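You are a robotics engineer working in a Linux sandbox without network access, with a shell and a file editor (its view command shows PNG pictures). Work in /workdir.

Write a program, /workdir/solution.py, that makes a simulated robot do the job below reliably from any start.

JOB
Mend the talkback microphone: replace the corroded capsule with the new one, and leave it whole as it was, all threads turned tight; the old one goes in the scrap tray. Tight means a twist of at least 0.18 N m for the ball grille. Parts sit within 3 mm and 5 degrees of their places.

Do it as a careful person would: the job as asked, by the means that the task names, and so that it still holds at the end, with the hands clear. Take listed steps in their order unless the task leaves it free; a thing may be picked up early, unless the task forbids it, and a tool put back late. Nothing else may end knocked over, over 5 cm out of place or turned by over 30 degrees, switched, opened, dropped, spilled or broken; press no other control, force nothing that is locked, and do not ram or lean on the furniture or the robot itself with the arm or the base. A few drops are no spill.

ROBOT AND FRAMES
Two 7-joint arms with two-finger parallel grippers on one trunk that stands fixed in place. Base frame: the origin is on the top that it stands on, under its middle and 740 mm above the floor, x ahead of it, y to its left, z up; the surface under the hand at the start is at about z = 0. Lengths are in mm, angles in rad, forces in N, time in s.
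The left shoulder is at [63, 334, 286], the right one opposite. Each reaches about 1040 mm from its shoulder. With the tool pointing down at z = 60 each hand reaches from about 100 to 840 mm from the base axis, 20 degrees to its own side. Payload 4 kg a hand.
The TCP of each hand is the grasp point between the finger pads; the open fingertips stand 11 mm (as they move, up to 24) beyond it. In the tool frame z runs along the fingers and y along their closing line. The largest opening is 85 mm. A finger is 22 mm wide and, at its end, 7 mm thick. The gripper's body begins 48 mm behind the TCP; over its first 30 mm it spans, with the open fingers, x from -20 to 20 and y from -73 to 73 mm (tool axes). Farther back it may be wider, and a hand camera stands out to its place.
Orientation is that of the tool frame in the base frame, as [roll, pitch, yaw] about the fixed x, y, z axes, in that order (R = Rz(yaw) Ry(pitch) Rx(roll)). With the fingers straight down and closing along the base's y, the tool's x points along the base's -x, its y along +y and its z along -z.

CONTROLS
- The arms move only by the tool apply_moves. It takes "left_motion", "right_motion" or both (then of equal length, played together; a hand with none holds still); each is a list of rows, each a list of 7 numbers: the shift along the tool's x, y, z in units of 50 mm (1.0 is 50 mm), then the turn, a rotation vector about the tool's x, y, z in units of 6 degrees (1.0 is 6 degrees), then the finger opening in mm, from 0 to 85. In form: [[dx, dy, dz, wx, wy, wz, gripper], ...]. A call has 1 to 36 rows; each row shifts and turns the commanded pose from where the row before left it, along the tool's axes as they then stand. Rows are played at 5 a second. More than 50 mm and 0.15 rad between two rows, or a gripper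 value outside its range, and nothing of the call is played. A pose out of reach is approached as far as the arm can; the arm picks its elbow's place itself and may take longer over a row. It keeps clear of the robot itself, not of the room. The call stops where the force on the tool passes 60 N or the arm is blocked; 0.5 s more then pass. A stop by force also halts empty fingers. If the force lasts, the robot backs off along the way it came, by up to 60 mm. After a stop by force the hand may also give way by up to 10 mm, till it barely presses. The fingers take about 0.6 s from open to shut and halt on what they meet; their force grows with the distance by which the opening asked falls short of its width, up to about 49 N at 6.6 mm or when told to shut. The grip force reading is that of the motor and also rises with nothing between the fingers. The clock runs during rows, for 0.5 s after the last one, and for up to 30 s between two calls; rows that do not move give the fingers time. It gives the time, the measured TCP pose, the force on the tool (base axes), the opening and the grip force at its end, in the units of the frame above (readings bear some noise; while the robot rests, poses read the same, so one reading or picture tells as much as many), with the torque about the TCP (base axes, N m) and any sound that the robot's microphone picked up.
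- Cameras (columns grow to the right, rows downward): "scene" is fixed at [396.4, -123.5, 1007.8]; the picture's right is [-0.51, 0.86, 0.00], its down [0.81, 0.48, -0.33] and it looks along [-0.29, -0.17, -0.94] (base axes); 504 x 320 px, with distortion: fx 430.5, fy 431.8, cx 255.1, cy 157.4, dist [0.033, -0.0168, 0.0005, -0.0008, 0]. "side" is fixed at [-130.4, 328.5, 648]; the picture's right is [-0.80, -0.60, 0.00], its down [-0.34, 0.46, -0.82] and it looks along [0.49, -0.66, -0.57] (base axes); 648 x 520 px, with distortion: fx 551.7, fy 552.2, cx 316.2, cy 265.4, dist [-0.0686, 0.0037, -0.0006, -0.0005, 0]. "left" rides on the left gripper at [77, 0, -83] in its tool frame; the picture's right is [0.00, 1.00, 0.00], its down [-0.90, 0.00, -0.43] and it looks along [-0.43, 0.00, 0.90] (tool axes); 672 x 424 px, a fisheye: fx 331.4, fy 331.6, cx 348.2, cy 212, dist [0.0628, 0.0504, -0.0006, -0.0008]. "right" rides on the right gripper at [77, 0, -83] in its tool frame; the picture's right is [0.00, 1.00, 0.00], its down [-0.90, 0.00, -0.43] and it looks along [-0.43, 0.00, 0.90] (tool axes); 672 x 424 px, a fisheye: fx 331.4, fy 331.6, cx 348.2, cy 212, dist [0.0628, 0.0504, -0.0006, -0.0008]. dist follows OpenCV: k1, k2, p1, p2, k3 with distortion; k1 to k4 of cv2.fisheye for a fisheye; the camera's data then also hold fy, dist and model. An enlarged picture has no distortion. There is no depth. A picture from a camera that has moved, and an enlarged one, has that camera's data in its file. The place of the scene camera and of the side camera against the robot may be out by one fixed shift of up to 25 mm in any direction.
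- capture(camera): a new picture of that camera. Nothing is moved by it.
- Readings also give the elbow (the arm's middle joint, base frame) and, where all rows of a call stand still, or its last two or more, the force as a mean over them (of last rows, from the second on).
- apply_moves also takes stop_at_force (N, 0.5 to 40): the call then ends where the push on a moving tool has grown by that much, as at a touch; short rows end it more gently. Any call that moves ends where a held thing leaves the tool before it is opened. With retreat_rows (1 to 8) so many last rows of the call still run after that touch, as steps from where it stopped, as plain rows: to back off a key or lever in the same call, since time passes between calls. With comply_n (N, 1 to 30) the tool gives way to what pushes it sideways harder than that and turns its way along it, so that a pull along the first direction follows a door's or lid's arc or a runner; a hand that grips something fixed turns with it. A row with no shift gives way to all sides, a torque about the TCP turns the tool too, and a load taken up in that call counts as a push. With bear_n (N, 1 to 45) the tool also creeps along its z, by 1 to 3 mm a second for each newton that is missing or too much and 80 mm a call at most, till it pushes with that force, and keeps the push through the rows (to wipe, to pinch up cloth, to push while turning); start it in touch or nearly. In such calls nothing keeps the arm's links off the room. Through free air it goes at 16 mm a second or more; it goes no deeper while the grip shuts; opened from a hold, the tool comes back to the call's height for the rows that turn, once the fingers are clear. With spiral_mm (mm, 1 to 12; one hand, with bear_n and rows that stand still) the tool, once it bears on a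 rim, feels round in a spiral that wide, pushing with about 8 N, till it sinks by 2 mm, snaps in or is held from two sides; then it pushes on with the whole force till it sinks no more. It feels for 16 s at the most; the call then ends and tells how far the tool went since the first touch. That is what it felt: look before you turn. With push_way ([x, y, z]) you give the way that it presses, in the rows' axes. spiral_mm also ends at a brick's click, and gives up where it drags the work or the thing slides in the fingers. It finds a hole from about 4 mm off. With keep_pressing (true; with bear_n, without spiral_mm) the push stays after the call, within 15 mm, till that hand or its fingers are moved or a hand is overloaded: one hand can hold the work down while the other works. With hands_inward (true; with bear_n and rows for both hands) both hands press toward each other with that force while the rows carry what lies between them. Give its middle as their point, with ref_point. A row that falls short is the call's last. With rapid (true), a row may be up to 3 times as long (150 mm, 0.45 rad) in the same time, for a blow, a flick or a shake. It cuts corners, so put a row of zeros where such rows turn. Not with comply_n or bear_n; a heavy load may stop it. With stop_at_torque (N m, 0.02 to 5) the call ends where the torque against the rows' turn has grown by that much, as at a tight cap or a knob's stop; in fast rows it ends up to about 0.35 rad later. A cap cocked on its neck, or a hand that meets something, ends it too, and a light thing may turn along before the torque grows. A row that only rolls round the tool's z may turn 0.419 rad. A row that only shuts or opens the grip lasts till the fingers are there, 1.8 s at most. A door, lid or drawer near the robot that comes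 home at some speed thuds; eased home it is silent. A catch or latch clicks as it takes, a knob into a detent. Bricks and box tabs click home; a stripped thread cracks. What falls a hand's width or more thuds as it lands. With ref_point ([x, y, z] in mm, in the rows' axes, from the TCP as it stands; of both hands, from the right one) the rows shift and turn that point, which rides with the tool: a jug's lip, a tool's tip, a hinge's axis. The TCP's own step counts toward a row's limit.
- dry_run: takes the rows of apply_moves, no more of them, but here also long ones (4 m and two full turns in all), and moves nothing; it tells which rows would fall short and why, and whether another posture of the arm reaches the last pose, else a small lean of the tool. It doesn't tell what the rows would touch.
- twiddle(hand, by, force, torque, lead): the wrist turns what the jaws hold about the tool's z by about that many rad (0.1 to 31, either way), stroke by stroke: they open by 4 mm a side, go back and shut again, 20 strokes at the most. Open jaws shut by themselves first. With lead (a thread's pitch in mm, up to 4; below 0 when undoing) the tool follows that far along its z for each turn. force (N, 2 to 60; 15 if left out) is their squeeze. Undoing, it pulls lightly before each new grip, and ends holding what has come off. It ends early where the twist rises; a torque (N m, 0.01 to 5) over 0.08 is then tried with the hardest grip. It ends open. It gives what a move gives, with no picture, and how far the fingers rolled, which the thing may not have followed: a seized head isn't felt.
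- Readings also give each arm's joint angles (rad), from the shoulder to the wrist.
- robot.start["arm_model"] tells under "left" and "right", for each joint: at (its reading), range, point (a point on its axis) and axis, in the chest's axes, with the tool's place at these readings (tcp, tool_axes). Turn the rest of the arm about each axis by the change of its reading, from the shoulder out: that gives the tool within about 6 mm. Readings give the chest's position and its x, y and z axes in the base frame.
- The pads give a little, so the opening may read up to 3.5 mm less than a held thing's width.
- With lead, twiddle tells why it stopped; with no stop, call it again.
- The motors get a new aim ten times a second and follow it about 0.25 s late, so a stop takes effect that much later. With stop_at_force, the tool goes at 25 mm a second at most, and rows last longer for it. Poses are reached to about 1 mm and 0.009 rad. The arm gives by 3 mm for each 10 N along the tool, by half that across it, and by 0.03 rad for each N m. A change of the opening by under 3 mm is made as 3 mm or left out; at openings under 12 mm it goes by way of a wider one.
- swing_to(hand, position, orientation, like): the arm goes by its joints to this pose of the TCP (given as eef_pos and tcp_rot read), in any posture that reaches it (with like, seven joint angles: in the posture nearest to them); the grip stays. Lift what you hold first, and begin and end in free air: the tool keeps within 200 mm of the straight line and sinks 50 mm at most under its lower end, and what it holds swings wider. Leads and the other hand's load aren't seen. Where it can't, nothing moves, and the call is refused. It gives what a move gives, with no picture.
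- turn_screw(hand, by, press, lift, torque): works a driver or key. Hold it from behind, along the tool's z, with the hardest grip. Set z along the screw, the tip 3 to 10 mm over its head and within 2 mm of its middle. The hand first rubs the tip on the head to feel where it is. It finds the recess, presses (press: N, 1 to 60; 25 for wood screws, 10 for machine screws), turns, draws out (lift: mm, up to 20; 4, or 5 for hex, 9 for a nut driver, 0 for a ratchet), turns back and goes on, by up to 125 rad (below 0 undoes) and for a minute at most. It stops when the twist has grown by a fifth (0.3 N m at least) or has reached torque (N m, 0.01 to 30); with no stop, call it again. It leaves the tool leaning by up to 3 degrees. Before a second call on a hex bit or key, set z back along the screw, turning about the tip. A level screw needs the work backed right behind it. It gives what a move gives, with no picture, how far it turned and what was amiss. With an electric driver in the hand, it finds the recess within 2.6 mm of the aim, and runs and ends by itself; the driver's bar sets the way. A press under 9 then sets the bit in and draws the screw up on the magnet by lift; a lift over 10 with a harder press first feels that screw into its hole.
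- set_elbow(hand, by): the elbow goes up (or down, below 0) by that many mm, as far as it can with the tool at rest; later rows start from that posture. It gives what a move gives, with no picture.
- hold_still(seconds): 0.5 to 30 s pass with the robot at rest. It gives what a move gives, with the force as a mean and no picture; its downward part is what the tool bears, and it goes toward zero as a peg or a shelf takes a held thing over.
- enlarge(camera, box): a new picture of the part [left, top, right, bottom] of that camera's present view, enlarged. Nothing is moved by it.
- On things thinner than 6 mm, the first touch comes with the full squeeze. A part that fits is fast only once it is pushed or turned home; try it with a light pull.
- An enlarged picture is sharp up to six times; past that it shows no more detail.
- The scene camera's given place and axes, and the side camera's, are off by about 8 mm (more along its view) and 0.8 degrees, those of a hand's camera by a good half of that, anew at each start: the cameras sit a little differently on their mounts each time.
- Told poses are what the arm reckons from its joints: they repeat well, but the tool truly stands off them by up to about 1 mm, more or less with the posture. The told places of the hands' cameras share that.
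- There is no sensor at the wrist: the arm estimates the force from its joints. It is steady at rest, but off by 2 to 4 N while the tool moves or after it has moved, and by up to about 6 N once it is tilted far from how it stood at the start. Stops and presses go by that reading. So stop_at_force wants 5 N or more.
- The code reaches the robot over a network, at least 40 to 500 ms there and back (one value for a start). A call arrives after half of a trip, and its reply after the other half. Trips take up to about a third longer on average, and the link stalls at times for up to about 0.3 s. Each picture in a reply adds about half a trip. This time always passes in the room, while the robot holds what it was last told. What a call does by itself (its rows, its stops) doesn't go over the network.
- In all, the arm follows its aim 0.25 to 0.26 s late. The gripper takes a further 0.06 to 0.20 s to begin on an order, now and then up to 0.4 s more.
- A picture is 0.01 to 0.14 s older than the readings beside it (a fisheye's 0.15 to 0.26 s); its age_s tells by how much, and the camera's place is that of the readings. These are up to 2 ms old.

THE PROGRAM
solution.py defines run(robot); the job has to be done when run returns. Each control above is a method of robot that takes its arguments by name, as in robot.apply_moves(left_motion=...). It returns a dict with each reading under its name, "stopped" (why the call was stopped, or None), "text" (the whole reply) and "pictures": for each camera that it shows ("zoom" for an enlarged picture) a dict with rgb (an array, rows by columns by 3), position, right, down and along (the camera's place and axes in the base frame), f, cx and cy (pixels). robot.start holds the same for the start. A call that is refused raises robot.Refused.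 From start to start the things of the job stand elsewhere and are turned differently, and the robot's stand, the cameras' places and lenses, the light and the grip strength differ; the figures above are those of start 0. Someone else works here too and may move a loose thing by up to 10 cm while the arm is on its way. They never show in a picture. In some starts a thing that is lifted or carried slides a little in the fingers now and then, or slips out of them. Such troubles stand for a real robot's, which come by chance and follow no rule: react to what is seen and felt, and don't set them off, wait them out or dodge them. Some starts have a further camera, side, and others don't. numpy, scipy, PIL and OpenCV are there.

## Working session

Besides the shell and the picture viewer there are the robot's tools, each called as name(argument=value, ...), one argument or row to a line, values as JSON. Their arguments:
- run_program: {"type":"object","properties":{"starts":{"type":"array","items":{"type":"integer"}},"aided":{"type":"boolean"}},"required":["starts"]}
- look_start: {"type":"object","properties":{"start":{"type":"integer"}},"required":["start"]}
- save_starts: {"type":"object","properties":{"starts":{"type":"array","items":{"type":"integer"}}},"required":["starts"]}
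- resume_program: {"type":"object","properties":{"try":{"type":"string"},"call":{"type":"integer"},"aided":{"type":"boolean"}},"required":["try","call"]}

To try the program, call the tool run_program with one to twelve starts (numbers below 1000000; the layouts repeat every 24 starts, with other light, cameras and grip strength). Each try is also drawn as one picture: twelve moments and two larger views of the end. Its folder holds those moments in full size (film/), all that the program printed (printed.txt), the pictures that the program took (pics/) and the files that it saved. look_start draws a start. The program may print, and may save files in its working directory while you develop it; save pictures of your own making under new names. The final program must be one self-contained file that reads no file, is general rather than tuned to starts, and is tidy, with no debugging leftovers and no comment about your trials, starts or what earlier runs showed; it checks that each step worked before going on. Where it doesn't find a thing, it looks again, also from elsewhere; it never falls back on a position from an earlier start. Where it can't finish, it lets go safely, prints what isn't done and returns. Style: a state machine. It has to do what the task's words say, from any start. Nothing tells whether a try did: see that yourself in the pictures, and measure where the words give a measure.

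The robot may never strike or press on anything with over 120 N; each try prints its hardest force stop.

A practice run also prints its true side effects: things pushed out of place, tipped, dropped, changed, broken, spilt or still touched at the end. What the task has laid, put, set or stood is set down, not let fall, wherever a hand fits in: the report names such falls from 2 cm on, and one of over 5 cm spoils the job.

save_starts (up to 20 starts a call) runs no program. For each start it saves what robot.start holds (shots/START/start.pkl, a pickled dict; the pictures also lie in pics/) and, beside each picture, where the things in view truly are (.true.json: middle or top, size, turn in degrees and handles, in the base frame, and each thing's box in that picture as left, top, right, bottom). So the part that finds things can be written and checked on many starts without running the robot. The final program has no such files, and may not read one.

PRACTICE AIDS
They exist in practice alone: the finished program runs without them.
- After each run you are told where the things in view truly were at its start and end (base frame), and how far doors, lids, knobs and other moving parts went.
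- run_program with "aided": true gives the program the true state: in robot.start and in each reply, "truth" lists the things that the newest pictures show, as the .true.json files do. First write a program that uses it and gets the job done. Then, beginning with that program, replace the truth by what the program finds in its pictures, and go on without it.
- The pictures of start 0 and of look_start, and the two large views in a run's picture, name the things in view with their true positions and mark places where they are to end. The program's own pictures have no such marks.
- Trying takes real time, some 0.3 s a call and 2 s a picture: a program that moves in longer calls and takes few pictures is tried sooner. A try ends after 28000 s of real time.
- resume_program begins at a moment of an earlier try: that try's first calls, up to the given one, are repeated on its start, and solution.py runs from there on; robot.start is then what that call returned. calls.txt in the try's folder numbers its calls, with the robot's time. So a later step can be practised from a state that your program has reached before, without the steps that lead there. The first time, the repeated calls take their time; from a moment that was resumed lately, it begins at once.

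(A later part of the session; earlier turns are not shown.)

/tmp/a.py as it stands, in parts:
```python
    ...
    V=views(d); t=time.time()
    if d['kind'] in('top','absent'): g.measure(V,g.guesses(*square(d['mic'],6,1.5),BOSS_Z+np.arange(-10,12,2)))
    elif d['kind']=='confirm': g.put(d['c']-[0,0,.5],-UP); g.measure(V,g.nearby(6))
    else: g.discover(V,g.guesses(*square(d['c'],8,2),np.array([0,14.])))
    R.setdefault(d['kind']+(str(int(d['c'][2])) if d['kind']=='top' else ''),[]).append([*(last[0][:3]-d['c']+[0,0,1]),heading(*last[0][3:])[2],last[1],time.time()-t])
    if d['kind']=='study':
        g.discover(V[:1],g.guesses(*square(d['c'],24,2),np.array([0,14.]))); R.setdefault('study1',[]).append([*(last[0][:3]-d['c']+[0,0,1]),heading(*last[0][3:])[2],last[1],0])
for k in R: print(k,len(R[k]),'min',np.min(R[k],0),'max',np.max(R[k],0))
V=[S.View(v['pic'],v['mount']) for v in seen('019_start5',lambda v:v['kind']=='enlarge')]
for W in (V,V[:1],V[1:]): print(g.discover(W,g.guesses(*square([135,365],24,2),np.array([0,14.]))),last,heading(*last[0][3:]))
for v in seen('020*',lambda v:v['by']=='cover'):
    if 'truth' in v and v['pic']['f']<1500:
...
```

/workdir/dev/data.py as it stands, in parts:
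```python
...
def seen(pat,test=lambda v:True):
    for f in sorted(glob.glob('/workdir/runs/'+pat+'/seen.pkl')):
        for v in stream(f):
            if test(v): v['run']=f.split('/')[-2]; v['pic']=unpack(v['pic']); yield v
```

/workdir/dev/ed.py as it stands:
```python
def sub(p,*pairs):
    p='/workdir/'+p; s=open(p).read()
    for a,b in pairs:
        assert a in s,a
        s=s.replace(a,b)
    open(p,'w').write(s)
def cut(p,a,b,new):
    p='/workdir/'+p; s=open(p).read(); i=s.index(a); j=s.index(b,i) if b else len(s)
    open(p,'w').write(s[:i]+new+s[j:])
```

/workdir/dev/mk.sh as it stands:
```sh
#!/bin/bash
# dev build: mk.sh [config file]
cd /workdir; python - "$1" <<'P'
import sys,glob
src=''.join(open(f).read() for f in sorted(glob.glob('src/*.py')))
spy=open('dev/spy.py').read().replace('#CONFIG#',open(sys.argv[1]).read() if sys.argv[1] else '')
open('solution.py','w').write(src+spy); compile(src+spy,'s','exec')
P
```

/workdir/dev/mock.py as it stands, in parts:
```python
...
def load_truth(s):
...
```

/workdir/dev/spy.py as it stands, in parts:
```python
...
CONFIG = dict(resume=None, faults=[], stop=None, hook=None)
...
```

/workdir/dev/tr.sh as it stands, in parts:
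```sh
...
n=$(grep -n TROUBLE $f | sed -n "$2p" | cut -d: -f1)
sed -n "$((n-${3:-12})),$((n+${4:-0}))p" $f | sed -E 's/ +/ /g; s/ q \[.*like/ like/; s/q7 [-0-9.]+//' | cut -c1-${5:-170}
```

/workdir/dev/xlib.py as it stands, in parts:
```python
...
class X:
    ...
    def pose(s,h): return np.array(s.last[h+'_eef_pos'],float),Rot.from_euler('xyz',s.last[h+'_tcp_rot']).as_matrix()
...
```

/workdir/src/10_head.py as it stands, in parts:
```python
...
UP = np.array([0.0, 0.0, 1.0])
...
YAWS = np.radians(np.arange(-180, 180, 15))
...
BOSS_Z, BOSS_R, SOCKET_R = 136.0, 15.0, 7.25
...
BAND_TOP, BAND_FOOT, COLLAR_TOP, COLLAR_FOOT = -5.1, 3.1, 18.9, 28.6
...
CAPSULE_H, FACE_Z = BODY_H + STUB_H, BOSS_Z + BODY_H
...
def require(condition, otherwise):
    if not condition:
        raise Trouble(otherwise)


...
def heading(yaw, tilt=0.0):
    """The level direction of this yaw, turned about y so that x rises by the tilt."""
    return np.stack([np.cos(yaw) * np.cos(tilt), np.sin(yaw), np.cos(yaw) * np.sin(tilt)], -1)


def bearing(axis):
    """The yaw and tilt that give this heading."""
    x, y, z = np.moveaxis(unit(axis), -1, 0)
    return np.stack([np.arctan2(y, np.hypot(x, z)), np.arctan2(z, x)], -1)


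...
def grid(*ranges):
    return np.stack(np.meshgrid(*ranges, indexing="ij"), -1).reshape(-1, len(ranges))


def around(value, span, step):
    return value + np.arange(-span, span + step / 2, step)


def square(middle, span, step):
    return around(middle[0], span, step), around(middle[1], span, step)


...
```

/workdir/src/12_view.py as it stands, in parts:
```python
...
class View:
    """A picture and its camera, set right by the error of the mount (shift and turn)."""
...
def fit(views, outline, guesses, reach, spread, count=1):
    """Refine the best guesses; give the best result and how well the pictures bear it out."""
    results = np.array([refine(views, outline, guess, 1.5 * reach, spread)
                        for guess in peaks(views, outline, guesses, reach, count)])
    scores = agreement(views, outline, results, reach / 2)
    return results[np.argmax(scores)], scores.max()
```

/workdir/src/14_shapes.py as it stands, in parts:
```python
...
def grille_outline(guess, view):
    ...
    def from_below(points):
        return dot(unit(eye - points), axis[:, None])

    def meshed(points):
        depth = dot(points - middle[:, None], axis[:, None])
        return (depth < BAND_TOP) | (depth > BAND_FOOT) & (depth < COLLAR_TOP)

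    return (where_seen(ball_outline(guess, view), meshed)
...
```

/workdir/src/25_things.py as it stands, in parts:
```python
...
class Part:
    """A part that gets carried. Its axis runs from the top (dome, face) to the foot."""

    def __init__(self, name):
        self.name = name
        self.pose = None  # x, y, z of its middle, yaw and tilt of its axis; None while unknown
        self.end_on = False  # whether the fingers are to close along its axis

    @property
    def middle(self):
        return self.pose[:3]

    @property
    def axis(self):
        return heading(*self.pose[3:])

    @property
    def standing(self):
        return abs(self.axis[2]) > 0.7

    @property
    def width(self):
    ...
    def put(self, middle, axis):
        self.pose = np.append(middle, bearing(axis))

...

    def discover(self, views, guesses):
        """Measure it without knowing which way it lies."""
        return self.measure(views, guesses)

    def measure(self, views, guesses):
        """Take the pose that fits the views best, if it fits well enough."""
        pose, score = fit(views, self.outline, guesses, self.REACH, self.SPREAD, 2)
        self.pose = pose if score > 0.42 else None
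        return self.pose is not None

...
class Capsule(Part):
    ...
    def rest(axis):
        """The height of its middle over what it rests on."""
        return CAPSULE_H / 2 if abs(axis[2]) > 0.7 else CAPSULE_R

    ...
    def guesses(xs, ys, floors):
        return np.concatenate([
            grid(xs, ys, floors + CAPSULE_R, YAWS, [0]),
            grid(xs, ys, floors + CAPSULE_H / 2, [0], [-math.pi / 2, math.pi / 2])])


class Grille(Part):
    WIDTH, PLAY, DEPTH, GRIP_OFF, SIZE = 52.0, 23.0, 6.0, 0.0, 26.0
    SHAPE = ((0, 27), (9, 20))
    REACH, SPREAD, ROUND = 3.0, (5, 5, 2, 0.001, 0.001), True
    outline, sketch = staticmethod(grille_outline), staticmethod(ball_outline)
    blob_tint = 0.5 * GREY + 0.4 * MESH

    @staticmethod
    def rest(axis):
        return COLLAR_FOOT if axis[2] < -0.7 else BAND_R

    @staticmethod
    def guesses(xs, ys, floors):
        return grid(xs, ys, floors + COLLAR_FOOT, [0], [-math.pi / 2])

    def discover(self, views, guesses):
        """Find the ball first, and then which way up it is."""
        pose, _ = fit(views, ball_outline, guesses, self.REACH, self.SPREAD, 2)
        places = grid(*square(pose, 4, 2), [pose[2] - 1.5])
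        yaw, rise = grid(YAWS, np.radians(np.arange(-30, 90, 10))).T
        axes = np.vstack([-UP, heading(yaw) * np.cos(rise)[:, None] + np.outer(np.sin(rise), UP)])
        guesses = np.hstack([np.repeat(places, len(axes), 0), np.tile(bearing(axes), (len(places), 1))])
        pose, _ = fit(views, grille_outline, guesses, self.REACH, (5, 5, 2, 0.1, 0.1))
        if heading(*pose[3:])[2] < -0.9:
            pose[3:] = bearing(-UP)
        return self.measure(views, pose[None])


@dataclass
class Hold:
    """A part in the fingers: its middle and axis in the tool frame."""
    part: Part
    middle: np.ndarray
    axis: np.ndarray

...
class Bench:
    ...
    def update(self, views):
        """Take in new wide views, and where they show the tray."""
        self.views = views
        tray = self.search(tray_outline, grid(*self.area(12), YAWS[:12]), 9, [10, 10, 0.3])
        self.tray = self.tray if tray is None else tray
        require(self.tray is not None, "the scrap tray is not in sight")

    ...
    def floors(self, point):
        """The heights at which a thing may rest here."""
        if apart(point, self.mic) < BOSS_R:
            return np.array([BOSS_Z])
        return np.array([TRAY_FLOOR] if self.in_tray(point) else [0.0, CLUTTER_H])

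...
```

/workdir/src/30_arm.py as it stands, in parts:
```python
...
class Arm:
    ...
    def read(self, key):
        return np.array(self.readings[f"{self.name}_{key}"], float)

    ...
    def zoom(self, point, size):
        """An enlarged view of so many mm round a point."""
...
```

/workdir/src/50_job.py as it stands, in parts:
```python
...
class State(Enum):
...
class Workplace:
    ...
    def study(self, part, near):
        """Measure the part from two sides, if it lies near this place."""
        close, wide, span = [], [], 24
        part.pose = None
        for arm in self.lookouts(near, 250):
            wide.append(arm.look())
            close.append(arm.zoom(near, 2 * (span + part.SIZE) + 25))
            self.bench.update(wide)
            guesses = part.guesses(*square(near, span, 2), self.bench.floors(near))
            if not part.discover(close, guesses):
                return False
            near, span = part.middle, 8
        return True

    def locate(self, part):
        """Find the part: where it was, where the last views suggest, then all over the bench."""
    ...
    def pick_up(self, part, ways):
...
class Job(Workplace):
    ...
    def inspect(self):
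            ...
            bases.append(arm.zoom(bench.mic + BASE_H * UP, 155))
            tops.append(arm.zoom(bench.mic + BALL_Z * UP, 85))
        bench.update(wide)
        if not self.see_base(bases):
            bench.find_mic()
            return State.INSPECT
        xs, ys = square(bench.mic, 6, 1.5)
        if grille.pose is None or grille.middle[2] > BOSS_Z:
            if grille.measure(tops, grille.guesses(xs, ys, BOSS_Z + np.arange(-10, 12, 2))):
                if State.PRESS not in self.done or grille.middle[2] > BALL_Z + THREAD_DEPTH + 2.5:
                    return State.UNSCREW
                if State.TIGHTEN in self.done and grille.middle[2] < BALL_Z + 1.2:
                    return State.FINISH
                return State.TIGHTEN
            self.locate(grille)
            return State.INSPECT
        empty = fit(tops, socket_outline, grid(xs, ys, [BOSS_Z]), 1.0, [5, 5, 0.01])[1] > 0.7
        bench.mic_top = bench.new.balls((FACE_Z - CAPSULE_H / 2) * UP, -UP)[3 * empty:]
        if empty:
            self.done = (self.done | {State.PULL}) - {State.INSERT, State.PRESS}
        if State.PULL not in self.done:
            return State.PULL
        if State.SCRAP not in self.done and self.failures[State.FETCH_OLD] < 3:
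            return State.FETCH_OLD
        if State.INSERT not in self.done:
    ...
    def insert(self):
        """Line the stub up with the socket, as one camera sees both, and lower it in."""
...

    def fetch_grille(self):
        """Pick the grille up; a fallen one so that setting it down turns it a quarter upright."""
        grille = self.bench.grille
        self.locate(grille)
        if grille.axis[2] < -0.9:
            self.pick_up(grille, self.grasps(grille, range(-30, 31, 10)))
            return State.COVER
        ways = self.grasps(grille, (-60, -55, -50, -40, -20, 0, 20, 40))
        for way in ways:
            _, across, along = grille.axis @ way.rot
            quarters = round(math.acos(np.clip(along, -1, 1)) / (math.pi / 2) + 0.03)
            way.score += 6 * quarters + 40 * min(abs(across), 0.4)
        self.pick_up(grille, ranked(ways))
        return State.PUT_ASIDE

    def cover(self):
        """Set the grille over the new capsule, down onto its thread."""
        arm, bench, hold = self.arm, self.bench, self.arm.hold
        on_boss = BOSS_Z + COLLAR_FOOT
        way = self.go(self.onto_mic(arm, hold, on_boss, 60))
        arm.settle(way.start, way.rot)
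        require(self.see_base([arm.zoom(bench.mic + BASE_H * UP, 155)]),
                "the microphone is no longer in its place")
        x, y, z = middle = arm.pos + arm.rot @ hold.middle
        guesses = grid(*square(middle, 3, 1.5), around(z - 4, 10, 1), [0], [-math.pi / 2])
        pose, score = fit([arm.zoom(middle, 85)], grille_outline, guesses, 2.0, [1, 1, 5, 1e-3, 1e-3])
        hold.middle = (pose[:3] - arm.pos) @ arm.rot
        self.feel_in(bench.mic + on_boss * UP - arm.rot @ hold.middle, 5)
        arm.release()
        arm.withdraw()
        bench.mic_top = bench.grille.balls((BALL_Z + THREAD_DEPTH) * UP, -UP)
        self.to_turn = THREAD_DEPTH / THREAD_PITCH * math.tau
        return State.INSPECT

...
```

View /workdir/v/a.png

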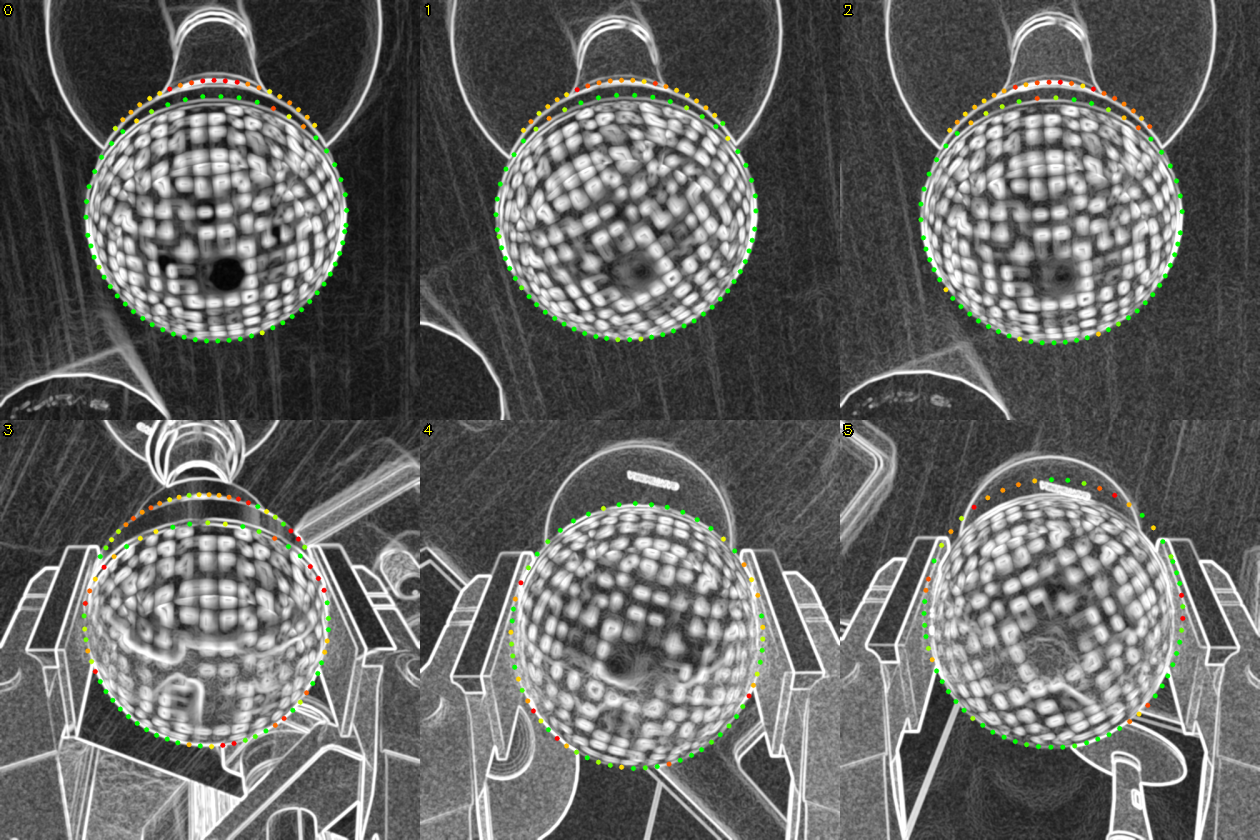

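```bash
cd /workdir && n=$(grep -n "STATE COVER" runs/020_start62/log.txt | head -1 | cut -d: -f1); sed -n "$((n-12)),$((n+32))p" runs/020_start62/log.txt | sed -E 's/ +/ /g; s/ q \[.*like/ like/; s/q7 [-0-9.]+//' | cut -c1-150; python - <<'E'
import sys; sys.path.insert(0,'/workdir/dev')
from data import *
for v in seen('020_start62',lambda v:v['by']=='cover'): print(v['id'],v['pos'],v['rot'][:,2],v['truth']['ball grille'])
E
```

```text
 882.0 #597 fit <genexpr> tray_outline [129] [249.74 54.76 -1.94] score 1.00 cpu 0.3
 882.0 #597 fit measure grille_outline [128, 130] [139.39 159.91 29.24 0. -1.57] score 0.83 cpu 0.0
 882.0 #597 go pick_up 1993 [('l', 2.1), ('l', 2.1), ('l', 2.2)]
 884.7 #598 l rows2 [0. 0. 0.] 0.00 g75 -> [139.3 159.1 249.7] F [-1.56 0.02 0.77] Tz -0.16 w 75.1  
 888.6 #599 l swing -> [169.9 129.1 103.9] F [-3.3 0.3 -0.8] Tz -0.15 w 75.1 like 0.01 
 889.7 #601 fit measure grille_outline [131] [139.35 160.01 29.46 0. -1.57] score 0.89 cpu 0.0
 890.7 #602 l rows1 [0.18 0.25 0.32] -0.00 g75 -> [169.7 130.2 103.8] F [-3.1 0.3 -1.4] Tz -0.14 w 75.1  
 894.5 #603 l rows16 [-0.2 -0.11 79.84] 0.01 g75 -> [141.2 158. 34.3] F [-2.4 0.2 1.2] Tz -0.25 w 75.1  
 895.6 #605 fit measure grille_outline [132] [138.77 159.49 29.34 0. -1.57] score 0.92 cpu 0.0
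 897.7 #606 l rows2 [0. 0. 0.] 0.00 g0 -> [141.5 157.9 34.6] F [-2.44 0.17 1.27] Tz -0.25 w 52.0  
 899.5 #607 l rows6 [ -0.21 0.06 -79.9 ] 0.00 g0 -> [170.4 129.6 103.7] F [-2. -0.7 -0.4] Tz -0.34 w 52.0  
 899.5 #607 truth ball grille [169.0, 131.0, 97.0] -19.0 0
 899.5 #607 STATE COVER mic [254.1 249.52 0. ]
 899.5 #607 go cover 366 [('l', 1.5), ('l', 1.5), ('l', 1.6)]
 901.9 #608 l swing -> [262.3 162.5 178.2] F [-2. -1.5 0.2] Tz -0.34 w 52.0 like 0.02 
 901.9 #608 truth ball grille [261.0, 163.0, 172.0] 17.0 4
 903.5 #609 l swing -> [274.5 211.7 212. ] F [-2.5 -1.2 -1.9] Tz -0.35 w 52.0 like 0.01 
 903.5 #609 truth ball grille [273.0, 211.0, 205.0] 32.0 3
 904.9 #610 l swing -> [256.8 250.9 230.1] F [-2.3 0.1 -1.6] Tz -0.17 w 52.0 like 0.0 
 904.9 #610 truth ball grille [255.0, 250.0, 224.0] 41.0 0
 905.6 #611 l rows1 [ 0.01 -0.64 -0.18] 0.00 g0 -> [257.2 249.6 230. ] F [-2.3 0.4 -1.4] Tz -0.17 w 52.0  
 905.6 #611 truth ball grille [255.0, 249.0, 224.0] 41.0 0
 906.4 #612 l rows1 [ 0.1 0.72 -0.24] -0.00 g0 -> [256.9 250.7 231. ] F [-2.2 0. -1.4] Tz -0.24 w 52.0  
 906.4 #612 truth ball grille [255.0, 250.0, 224.0] 41.0 0
 907.2 #613 l rows1 [-0.41 -0.42 0.62] -0.00 g0 -> [257.1 249.5 229.7] F [-3.1 -0.2 -1.7] Tz -0.22 w 52.0  
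 907.2 #613 truth ball grille [255.0, 249.0, 223.0] 41.0 0
 908.3 #615 fit see_base base_outline [133] [254.73 249.07] score 0.47 cpu 0.0
 909.6 #617 fit cover grille_outline [134] [254.15 249.13 223.86 0. -1.57] score 0.55 cpu 0.0
 912.5 #618 l rows11 [-25.82 -0.79 43.82] 0.00 g0 -> [257.8 249.6 179.4] F [-0.9 -0.3 0.7] Tz -0.23 w 52.0  
 912.5 #618 truth ball grille [256.0, 249.0, 173.0] 41.0 0
 913.3 #619 l rows1 [-2.02 -0.46 4.1 ] 0.00 g0 -> [256.7 248.8 174.9] F [-0.6 -0.4 0. ] Tz -0.3 w 52.0  
 913.3 #619 truth ball grille [255.0, 248.0, 168.0] 41.0 0
 914.1 #620 l rows1 [-0.87 0.07 -0.43] 0.00 g0 -> [258.1 248.9 174.8] F [-1. -0.4 -0.2] Tz -0.29 w 52.0  
 914.1 #620 truth ball grille [256.0, 248.0, 168.0] 41.0 0
 914.9 #621 l rows1 [0.37 0.33 0.17] 0.00 g0 -> [258. 248.9 174.8] F [-0.9 -0.5 -0.3] Tz -0.3 w 52.0  
 916.8 #622 l rows13 [-7.51 -0.11 12.99] 0.00 g0 -> [257.9 249. 170.6] F [-1. -0.2 0.7] Tz -0.16 w 52.0  stopped in row 6 (left hand): the force on th
 916.8 #622 truth ball grille [256.0, 248.0, 164.0] 41.0 0
 917.6 #623 l rows1 [ 2.12 0.03 -3.67] 0.00 g0 -> [258. 248.8 174.3] F [-1.4 -0.3 -0.3] Tz -0.25 w 52.0  
 917.6 #623 truth ball grille [256.0, 248.0, 168.0] 41.0 0
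 918.4 #624 l rows1 [1.36 0.66 0.16] 0.00 g0 -> [256.7 249.9 175.4] F [-1.4 -0.4 0. ] Tz -0.29 w 52.0  
 918.4 #624 truth ball grille [255.0, 249.0, 169.0] 41.0 0
 919.1 #625 l rows1 [-0.04 -0.74 0.62] 0.00 g0 -> [257.1 248.7 175.1] F [-1.8 0.1 0.1] Tz -0.23 w 52.0  
 919.1 #625 truth ball grille [255.0, 248.0, 169.0] 41.0 0
 919.9 #626 l rows1 [0.18 0.52 0.41] 0.00 g0 -> [255.6 249.2 174.5] F [-1.9 0.3 -0.1] Tz -0.21 w 52.0  
 919.9 #626 truth ball grille [253.0, 249.0, 168.0] 41.0 0
133 [257.1 249.4 229.7] [-0.49 -0.12 -0.87] {'name': 'ball grille', 'centre': [255.0, 249.0, 223.0], 'size': [53.0, 53.0, 56.0], 'yaw': 41.0, 'tilt': 0, 'foot_top_z': [195.0, 251.0]}
134 [257.1 249.4 229.7] [-0.49 -0.12 -0.87] {'name': 'ball grille', 'centre': [255.0, 249.0, 223.0], 'size': [53.0, 53.0, 56.0], 'yaw': 41.0, 'tilt': 0, 'foot_top_z': [195.0, 251.0]}
```

```bash
cd /workdir && cat > /tmp/e.py <<'E'
import sys; sys.path.insert(0,'dev')
from ed import *
sub('src/14_shapes.py',
('''        return (depth < BAND_TOP) | (depth > BAND_FOOT) & (depth < COLLAR_TOP)
''','''        belt = (depth > BAND_FOOT) & (depth < COLLAR_TOP) & (from_below(points) > -0.5)
        return (depth < BAND_TOP) | belt
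'''))
sub('src/25_things.py',
('''        places = grid(*square(pose, 4, 2), [pose[2] - 1.5])
''','''        places = grid(*square(pose, 6, 2), [pose[2] - 1.5])
'''),
('''        return self.measure(views, pose[None])
''','''        return self.measure(views, pose[None])

    def grasps(self, pitches):
        """A fallen grille is best gripped so that setting it down turns it a quarter upright."""
        pos, rot, cost = super().grasps(pitches)
        _, across, along = (self.axis @ rot).T
        quarters = np.round(np.arccos(np.clip(along, -1, 1)) / (math.pi / 2) + 0.03)
        return pos, rot, cost + 6 * quarters + 40 * np.minimum(np.abs(across), 0.4) + 5 * (1 - along)
'''))
cut('src/50_job.py','    def fetch_grille','    def cover','''    def fetch_grille(self):
        grille = self.bench.grille
        self.locate(grille)
        upright = grille.axis[2] < -0.9
        self.pick_up(grille, self.grasps(grille, (-60, -55, -50, *range(-40, 41, 10))))
        return State.COVER if upright else State.PUT_ASIDE

''')
sub('src/50_job.py',('''grille_outline, guesses, 2.0, [1, 1, 5, 1e-3, 1e-3])
''','''grille_outline, guesses, 2.0, [1, 1, 5, 1e-3, 1e-3])
        require(score > 0.3, "the ball grille sits askew in the fingers")
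'''),('guesses = grid(*square(middle, 3, 1.5), around(z - 4, 10, 1)','guesses = grid(*square(middle, 1.5, 1.5), around(z - 4, 10, 1)'))
s=open('/tmp/a.py').read()
s=s[:s.index("for v in seen('020*'")]+'''for v in list(seen('0[12][08]*',lambda v:v['by']=='cover'))[1::2]:
    c=np.array(v['truth']['ball grille']['centre'])+[0,0,.6]
    for o,r in ((grille_outline,2.),(grille_outline,3.),(ball_outline,2.)):
        p,s=fit([View(v['pic'],v['mount'])],o,grid(*square(c,1.5,1.5),around(c[2],10,1),[0],[-math.pi/2]),r,[1,1,5,1e-3,1e-3]); print(v['run'][-2:],p[:3]-c,round(s,2),end=' | ')
    print()
'''
open('/tmp/a.py','w').write(s)
E
python /tmp/e.py; python /tmp/a.py
```

```text
top157 17 min [-0.68 -0.9   0.22 -1.    0.64  0.17] max [ 0.91  1.05  1.16 -1.    0.86  0.21]
confirm 29 min [-1.32 -0.92  0.17 -1.    0.48  0.03] max [ 0.9   1.24  4.04 -1.    0.96  0.04]
absent 39 min [-107.75  -95.46  123.16   -1.     -0.02    0.17] max [158.29 266.53 145.02  -1.     0.15   0.2 ]
study 5 min [-0.56 -1.05  1.46 -1.    0.91  2.13] max [ 0.54  1.11  2.04 -1.    0.98  2.18]
study1 5 min [-0.63 -1.3   2.38 -1.    0.93  0.  ] max [ 0.47  1.12  3.22 -1.    1.    0.  ]
top160 6 min [-1.04 -0.67 -0.03 -1.    0.67  0.17] max [ 0.52  1.11  1.15 -1.    0.81  0.19]
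True (array([129.27, 373.25,  25.02,  -0.12,   0.  ]), np.float64(0.8005320251891107)) [ 0.99 -0.12  0.  ]
True (array([131.1 , 364.79,  43.28,  -0.  ,  -1.57]), np.float64(0.5249985561036227)) [-0. -0. -1.]
True (array([130.09, 373.2 ,  27.87,  -0.12,  -0.01]), np.float64(0.8296029426157474)) [ 0.99 -0.12 -0.01]
t5 [-3.56 -0.27  5.41] 0.44 | t5 [-3.57 -0.31  5.5 ] 0.51 | t5 [-3.7  -0.33  5.71] 0.49 | 
54 [-0.46 -0.28 -1.34] 0.53 | 54 [-0.45 -0.29 -1.34] 0.5 | 54 [-0.7  -0.41 -1.54] 0.41 | 
57 [-0.53  0.36  0.13] 0.68 | 57 [-0.54  0.37  0.15] 0.58 | 57 [-0.23  0.69 -0.56] 0.62 | 
62 [-1.02  0.07  0.86] 0.52 | 62 [-1.03  0.08  0.86] 0.55 | 62 [-0.91  0.11  0.65] 0.55 | 
66 [ 0.05 -0.3   0.44] 0.8 | 66 [ 0.02 -0.31  0.43] 0.68 | 66 [ 0.12 -0.34  0.34] 0.79 | 
```

```bash
cd /workdir && cat > /tmp/e.py <<'E'
import sys; sys.path.insert(0,'dev')
from ed import *
cut('src/25_things.py','    def discover(self, views, guesses):\n        """Measure it','    def grasps','''    def measure(self, views, guesses, spread=None):
        """Take the pose that fits the views best, if it fits well enough."""
        pose, score = fit(views, self.outline, guesses, self.REACH, spread or self.SPREAD, 2)
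        self.pose = pose if score > 0.42 else None
        return self.pose is not None

''')
sub('src/25_things.py',
('3.0, (5, 5, 2, 0.001, 0.001), True','3.0, (5, 5, 0.01, 0.001, 0.001), True'),
('''            grid(xs, ys, floors + CAPSULE_H / 2, [0], [-math.pi / 2, math.pi / 2])])
''','''            grid(xs, ys, floors + CAPSULE_H / 2, [0], [-math.pi / 2, math.pi / 2])])

    def discover(self, views, near, span, floors):
        return self.measure(views, self.guesses(*square(near, span, 2), floors))
'''))
cut('src/25_things.py','    def discover(self, views, guesses):\n        """Find the ball','    def grasps(self, pitches):\n        """A fallen','''    def discover(self, views, near, span, floors):
        """Find the ball first, and then which way up it is."""
        near, _ = fit(views, ball_outline, self.guesses(*square(near, span, 2), floors),
                      self.REACH, self.SPREAD, 2)
        yaw, rise = grid(YAWS, np.radians(np.arange(-30, 90, 15))).T
        axes = np.vstack([-UP, heading(yaw) * np.cos(rise)[:, None] + np.outer(np.sin(rise), UP)])
        guesses = np.concatenate([
            grid(*square(near, 9, 3), floors + self.rest(axis), *bearing(axis)[:, None])
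            for axis in axes])
        if not self.measure(views, guesses, (5, 5, 0.01, 0.1, 0.1)):
            return False
        if self.upright:
            self.put(self.middle, -UP)
        return True

''')
sub('src/25_things.py',('''    @property
    def width(self):''','''    @property
    def upright(self):
        return self.axis[2] < -0.9

    @property
    def width(self):'''))
sub('src/50_job.py',
('''            guesses = part.guesses(*square(near, span, 2), self.bench.floors(near))
            if not part.discover(close, guesses):''','''            if not part.discover(close, near, span, self.bench.floors(near)):'''),
('''        upright = grille.axis[2] < -0.9
''','''        onward = State.COVER if grille.upright else State.PUT_ASIDE
'''),('return State.COVER if upright else State.PUT_ASIDE','return onward'),
('''            if grille.measure(tops, grille.guesses(xs, ys, BOSS_Z + np.arange(-10, 12, 2))):''',
'''            guesses = grille.guesses(xs, ys, BOSS_Z + np.arange(-10, 12, 2))
            if grille.measure(tops, guesses, (5, 5, 2, 0.001, 0.001)):'''))
s=open('/tmp/a.py').read()
s=s.replace("BOSS_Z+np.arange(-10,12,2)))","BOSS_Z+np.arange(-10,12,2)),(5,5,2,1e-3,1e-3))").replace("g.guesses(*square(d['c'],8,2),np.array([0,14.]))","d['c'],8,np.array([0,14.])").replace("g.guesses(*square(d['c'],24,2),np.array([0,14.]))","d['c'],24,np.array([0,14.])").replace("g.guesses(*square([135,365],24,2),np.array([0,14.]))","[135,365],24,np.array([0,14.])")
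s=s[:s.index("    for o,r in")]+'''    V=View(v['pic'],v['mount'])
    for o,r,sp in ((grille_outline,1.,1),(grille_outline,1.5,.05),(grille_outline,2.,.01)):
      for e in ([.7,0],[-.7,0]):
        p,s=fit([V],o,grid([c[0]+e[0]],[c[1]],around(c[2],10,.5),[0],[-math.pi/2]),r,[sp,sp,5,1e-3,1e-3]); print(np.round(p[:3]-c,1),round(s,2),end='|')
    print(v['run'])
'''
open('/tmp/a.py','w').write(s)
E
python /tmp/e.py; python /tmp/a.py; grep -A3 -B6 "fit cover" runs/018_start5/log.txt | cut -c1-150
```

```text
top157 17 min [-0.68 -0.9   0.22 -1.    0.64  0.16] max [ 0.91  1.05  1.16 -1.    0.86  0.19]
confirm 29 min [-1.61 -1.53  0.5  -1.    0.64  0.03] max [ 0.67  1.56  0.5  -1.    0.95  0.04]
absent 39 min [-107.75  -95.46  123.16   -1.     -0.02    0.16] max [158.29 266.53 145.02  -1.     0.15   0.22]
study 5 min [-0.8  -0.95  0.6  -1.    0.88  2.64] max [ 0.21  1.41  0.6  -1.    0.96  2.87]
study1 5 min [-2.54 -4.62  0.6  -1.    0.92  0.  ] max [ 4.23  5.34 14.6  -0.98  0.99  0.  ]
top160 6 min [-1.04 -0.67 -0.03 -1.    0.67  0.16] max [ 0.52  1.11  1.15 -1.    0.81  0.2 ]
True (array([129.67, 373.28,  26.6 ,  -0.12,   0.01]), np.float64(0.7295943853121065)) [ 0.99 -0.12  0.01]
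True (array([130.56, 368.35,  40.6 ,   0.47,  -0.68]), np.float64(0.5295174888202122)) [ 0.69  0.46 -0.56]
True (array([129.74, 373.23,  26.6 ,  -0.12,  -0.  ]), np.float64(0.8318170346319675)) [ 0.99 -0.12 -0.  ]
[-0.1  0.6 -0.4] 0.67|[-0.1  0.6 -0.3] 0.67|[ 0.6 -0.  -0.3] 0.38|[-0.7  0.1  1.2] 0.57|[ 0.7 -0.  -0.4] 0.62|[-0.7  0.   1.5] 0.58|018_start5
[-0.6 -0.3 -1.5] 0.37|[-0.7 -0.4 -1.6] 0.37|[ 0.7 -0.  -0.3] 0.6|[-0.6 -0.1 -1.5] 0.51|[ 0.7  0.  -0.3] 0.58|[-0.7 -0.  -1.5] 0.55|020_start54
[-0.5  0.4  0.1] 0.59|[-0.5  0.4  0.1] 0.59|[ 0.7  0.  -2.8] 0.35|[-0.7  0.1  0.5] 0.66|[ 0.7 -0.  -2.8] 0.31|[-0.7  0.   0.6] 0.71|020_start57
[-1.   0.1  0.9] 0.74|[-1.   0.1  0.9] 0.74|[ 0.7  0.  -2.2] 0.17|[-0.8  0.   0.5] 0.57|[ 0.7  0.  -2.2] 0.27|[-0.7  0.   0.4] 0.48|020_start62
[ 0.  -0.3  0.4] 0.87|[ 0.  -0.3  0.4] 0.87|[ 0.6 -0.1  0.6] 0.75|[-0.6  0.   1.5] 0.67|[ 0.7 -0.   0.6] 0.73|[-0.7  0.   1.7] 0.71|020_start66
  566.9 #350       truth ball grille [264.0, 237.0, 217.0] 26.0 2
  567.8 #351   l swing -> [257.8 251.1 231.2] F [ 0.4 -1.4 -0.3] Tz 0.14 w 50.8 q [-0.52  0.35 -0.8   1.97 -0.02  1.37  2.58] like 0.02  
  567.8 #351       truth ball grille [256.0, 251.0, 225.0] 29.0 0
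  568.6 #352   l rows1 [-0.01  0.28  0.01] 0.00 g0 -> [257.4 251.3 231.1] F [ 0.9 -1.4  0.1] Tz 0.11 w 50.8 q7 2.578  
  568.6 #352       truth ball grille [255.0, 251.0, 225.0] 29.0 0
  569.7 #354     fit see_base base_outline [73] [255.39 250.81] score 0.49 cpu 0.0
  571.0 #356     fit cover grille_outline [74] [255.29 251.73 224.39   0.    -1.57] score 0.63 cpu 0.0
  574.0 #357   l rows11 [-25.53  -1.19  44.6 ] 0.00 g0 -> [257.  250.  180.1] F [0.7 0.3 2.8] Tz 0.18 w 50.8 q7 2.536  
  574.0 #357       truth ball grille [255.0, 249.0, 174.0] 29.0 0
  574.8 #358   l rows1 [-2.63 -0.07  3.67] 0.00 g0 -> [256.6 249.8 174.8] F [-0.1  0.   2. ] Tz 0.24 w 50.8 q7 2.532  
```

```bash
cd /workdir && cat > /tmp/e.py <<'E'
import sys; sys.path.insert(0,'dev')
from ed import *
cut('src/50_job.py','        x, y, z = middle = arm.pos','        hold.middle = (pose[:3]','''        x, y, z = middle = arm.pos + arm.rot @ hold.middle
        guesses = grid([x], [y], around(z - 5, 10, 0.5), [0], [-math.pi / 2])
        pose, score = fit([arm.zoom(middle, 85)], grille_outline, guesses, 1.0,
                          (1, 1, 5, 0.001, 0.001))
        require(score > 0.2, "the ball grille sits askew in the fingers")
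''')
E
python /tmp/e.py; ls shots | tr '\n' ' '; echo; (timeout 550 python dev/t_plan.py 0 2 4 6 9 > /tmp/p1.txt 2>&1 &) ; timeout 550 python dev/t_plan.py 35 19 21 22 14; cat /tmp/p1.txt
```

```text
0 10 12 13 14 15 16 17 18 19 2 20 21 22 23 24 25 26 27 28 29 3 30 31 32 33 34 35 4 5 6 7 8 9 
35 [319. 366.] mic [255. 250.] l l5.5/2.4 r8.8/4.1   - /2.5e   - /4.8   - /2.9   - /4.2   - /2.5e l6.0/4.3 3s
19 [320. 464.] mic [255. 250.] l l4.3/2.6 l5.8/4.2   - /2.7e   - /3.6   - /2.8 l5.9/4.0 l6.0/4.1 l6.1/4.3 3s
21 [191. 460.] mic [255. 250.] l   - /3.2   - /3.9 r9.8/4.7 r9.8/7.0 l5.6/3.7   - /10.5 l6.5/4.7   - /5.7 2s
22 [307. 395.] mic [255. 250.] l   - / -    - / -    - / -    - / -    - / -    - / -    - / -    - / -  1s
14 [225. 545.] mic [255. 250.] l l5.7/3.3 l6.2/2.9 l4.5/2.1 l5.2/3.1 l4.9/3.2 l4.0/2.3 l3.8/1.9 l4.5/2.5 4s
0 [192.  -8.] mic [ 255. -250.] l   - /1.8 l4.4/2.5 l5.0/3.4 l6.6/4.5 l4.1/2.0 l6.3/3.7 l6.2/1.9e l4.9/2.8 8s
2 [303. 526.] mic [255. 250.] l l3.7/2.3 l4.0/2.7 l5.9/2.9   - /2.4   - /2.4 l5.2/3.1 l4.2/2.2 l4.4/2.1 4s
4 [335. 365.] mic [255. 250.] l l4.8/3.3   - /6.0   - /3.4e   - / -    - /4.0   - / -    - /3.4e r8.5/5.6 2s
```

```bash
cd /workdir && sleep 10; cat /tmp/p1.txt | tail -2; grep -E "STATE|TROUBLE|go (pick|put)|truth new" runs/020_start70/log.txt | sed -n '1,400p' | awk '/FETCH_NEW/{f=1} f' | head -24 | cut -c1-140; python - <<'E'
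import sys; sys.path.insert(0,'/workdir/dev')
from mock import load_truth
for s in list(range(36)):
    try: T=load_truth(s)
    except Exception as e: continue
    T=T[0] if isinstance(T,tuple) else T
    n=T['new capsule']; print(s,n['centre'][:2],n['yaw'],end='; ')
E
```

```text
6 [226. 326.] mic [205. 200.] r   - /1.9e r5.3/2.6   - /1.8 r5.4/2.6   - /1.9e   - /5.2 r4.7/2.1   - /4.8 3s
9 [179. 463.] mic [255. 250.] l   - /3.1   - /3.9 r10.3/4.8 r10.2/7.5 l5.9/3.9   - /11.2 l6.6/4.7   - /5.7 3s
  319.9 #202 STATE FETCH_NEW mic [255.23 249.34   0.  ]
  350.5 #217    go pick_up 314 [('l', 5.2), ('l', 5.5), ('l', 5.6)]
  365.6 #226       truth new capsule [306.0, 394.0, 12.0] 147.0 90
  367.4 #227       truth new capsule [288.0, 432.0, 81.0] 150.0 90
  367.4 #227 STATE PUT_ASIDE mic [255.23 249.34   0.  ]
  367.4 #227    go put_aside 1334 [('l', 7.2), ('l', 7.3), ('l', 7.6)]
  372.2 #228       truth new capsule [341.0, 562.0, 100.0] -119.0 89
  375.8 #229       truth new capsule [341.0, 561.0, 28.0] -119.0 89
  379.9 #230       truth new capsule [341.0, 561.0, 12.0] -119.0 89
  381.1 #231       truth new capsule [342.0, 563.0, 12.0] -120.0 90
  382.9 #232 STATE INSPECT mic [255.23 249.34   0.  ]
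  404.8 #251 STATE FETCH_NEW mic [254.64 248.64   0.  ]
  426.6 #263    go pick_up 233 [('l', 3.0), ('l', 3.1), ('l', 3.1)]
  448.7 #273 TROUBLE the new capsule is no longer in its place
  448.7 #273 STATE RECOVER mic [254.64 248.64   0.  ]
  451.7 #275 STATE INSPECT mic [254.64 248.64   0.  ]
  472.4 #294 STATE FETCH_NEW mic [254.43 248.94   0.  ]
  556.9 #341    go pick_up 232 [('l', 2.6), ('l', 2.6), ('l', 2.6)]
  569.5 #349 TROUBLE the new capsule is no longer in its place
  569.5 #349 STATE RECOVER mic [254.43 248.94   0.  ]
  571.6 #350 STATE INSPECT mic [254.43 248.94   0.  ]
  592.4 #369 STATE FETCH_NEW mic [254.4  248.83   0.  ]
  647.6 #399    go pick_up 232 [('l', 2.7), ('l', 2.8), ('l', 2.9)]
  667.9 #409 TROUBLE the new capsule is no longer in its place
0 [192.0, -8.0] -13.0; 1 [318.0, 430.0] 73.0; 2 [303.0, 526.0] 134.0; 3 [197.0, 270.0] 2.0; 4 [335.0, 365.0] 137.0; 5 [320.0, 524.0] -112.0; 6 [226.0, 326.0] 29.0; 7 [277.0, 466.0] -179.0; 8 [315.0, 551.0] 3.0; 9 [179.0, 463.0] -165.0; 10 [247.0, 312.0] -174.0; 11 [319.0, 366.0] -114.0; 12 [204.0, 553.0] -152.0; 13 [319.0, 559.0] 3.0; 14 [225.0, 545.0] -124.0; 15 [284.0, 556.0] -61.0; 16 [241.0, 551.0] -153.0; 17 [236.0, 522.0] 172.0; 18 [321.0, 464.0] 38.0; 19 [320.0, 464.0] 169.0; 20 [193.0, 553.0] 50.0; 21 [191.0, 460.0] -167.0; 22 [307.0, 395.0] 27.0; 23 [294.0, 544.0] 1.0; 24 [192.0, -8.0] -13.0; 25 [318.0, 430.0] 73.0; 26 [303.0, 526.0] 134.0; 27 [197.0, 270.0] 2.0; 28 [335.0, 365.0] 137.0; 29 [320.0, 524.0] -112.0; 30 [226.0, 326.0] 29.0; 31 [277.0, 466.0] -179.0; 32 [315.0, 551.0] 3.0; 33 [178.0, 463.0] -165.0; 34 [247.0, 312.0] -174.0; 35 [319.0, 366.0] -114.0; 
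```

```bash
cd /workdir && cat > /tmp/e.py <<'E'
import sys; sys.path.insert(0,'dev')
from ed import *
sub('src/25_things.py',
('''        self.pose = pose if score > 0.42 else None
        return self.pose is not None
''','''        if score > 0.42:
            self.pose = pose
        return score > 0.42
'''))
sub('src/50_job.py',
('''            if not part.discover(close, near, span, self.bench.floors(near)):
''','''            if not part.discover(close, near, span, self.bench.floors(near)):
                part.pose = None
'''),
('''                return State.TIGHTEN
            self.locate(grille)
''','''                return State.TIGHTEN
            grille.pose = None
            self.locate(grille)
'''))
E
python /tmp/e.py; cat > /tmp/cfg.py <<'E'
CONFIG.update(cap=1100)
E
dev/mk.sh /tmp/cfg.py
```

```text
(no output)
```

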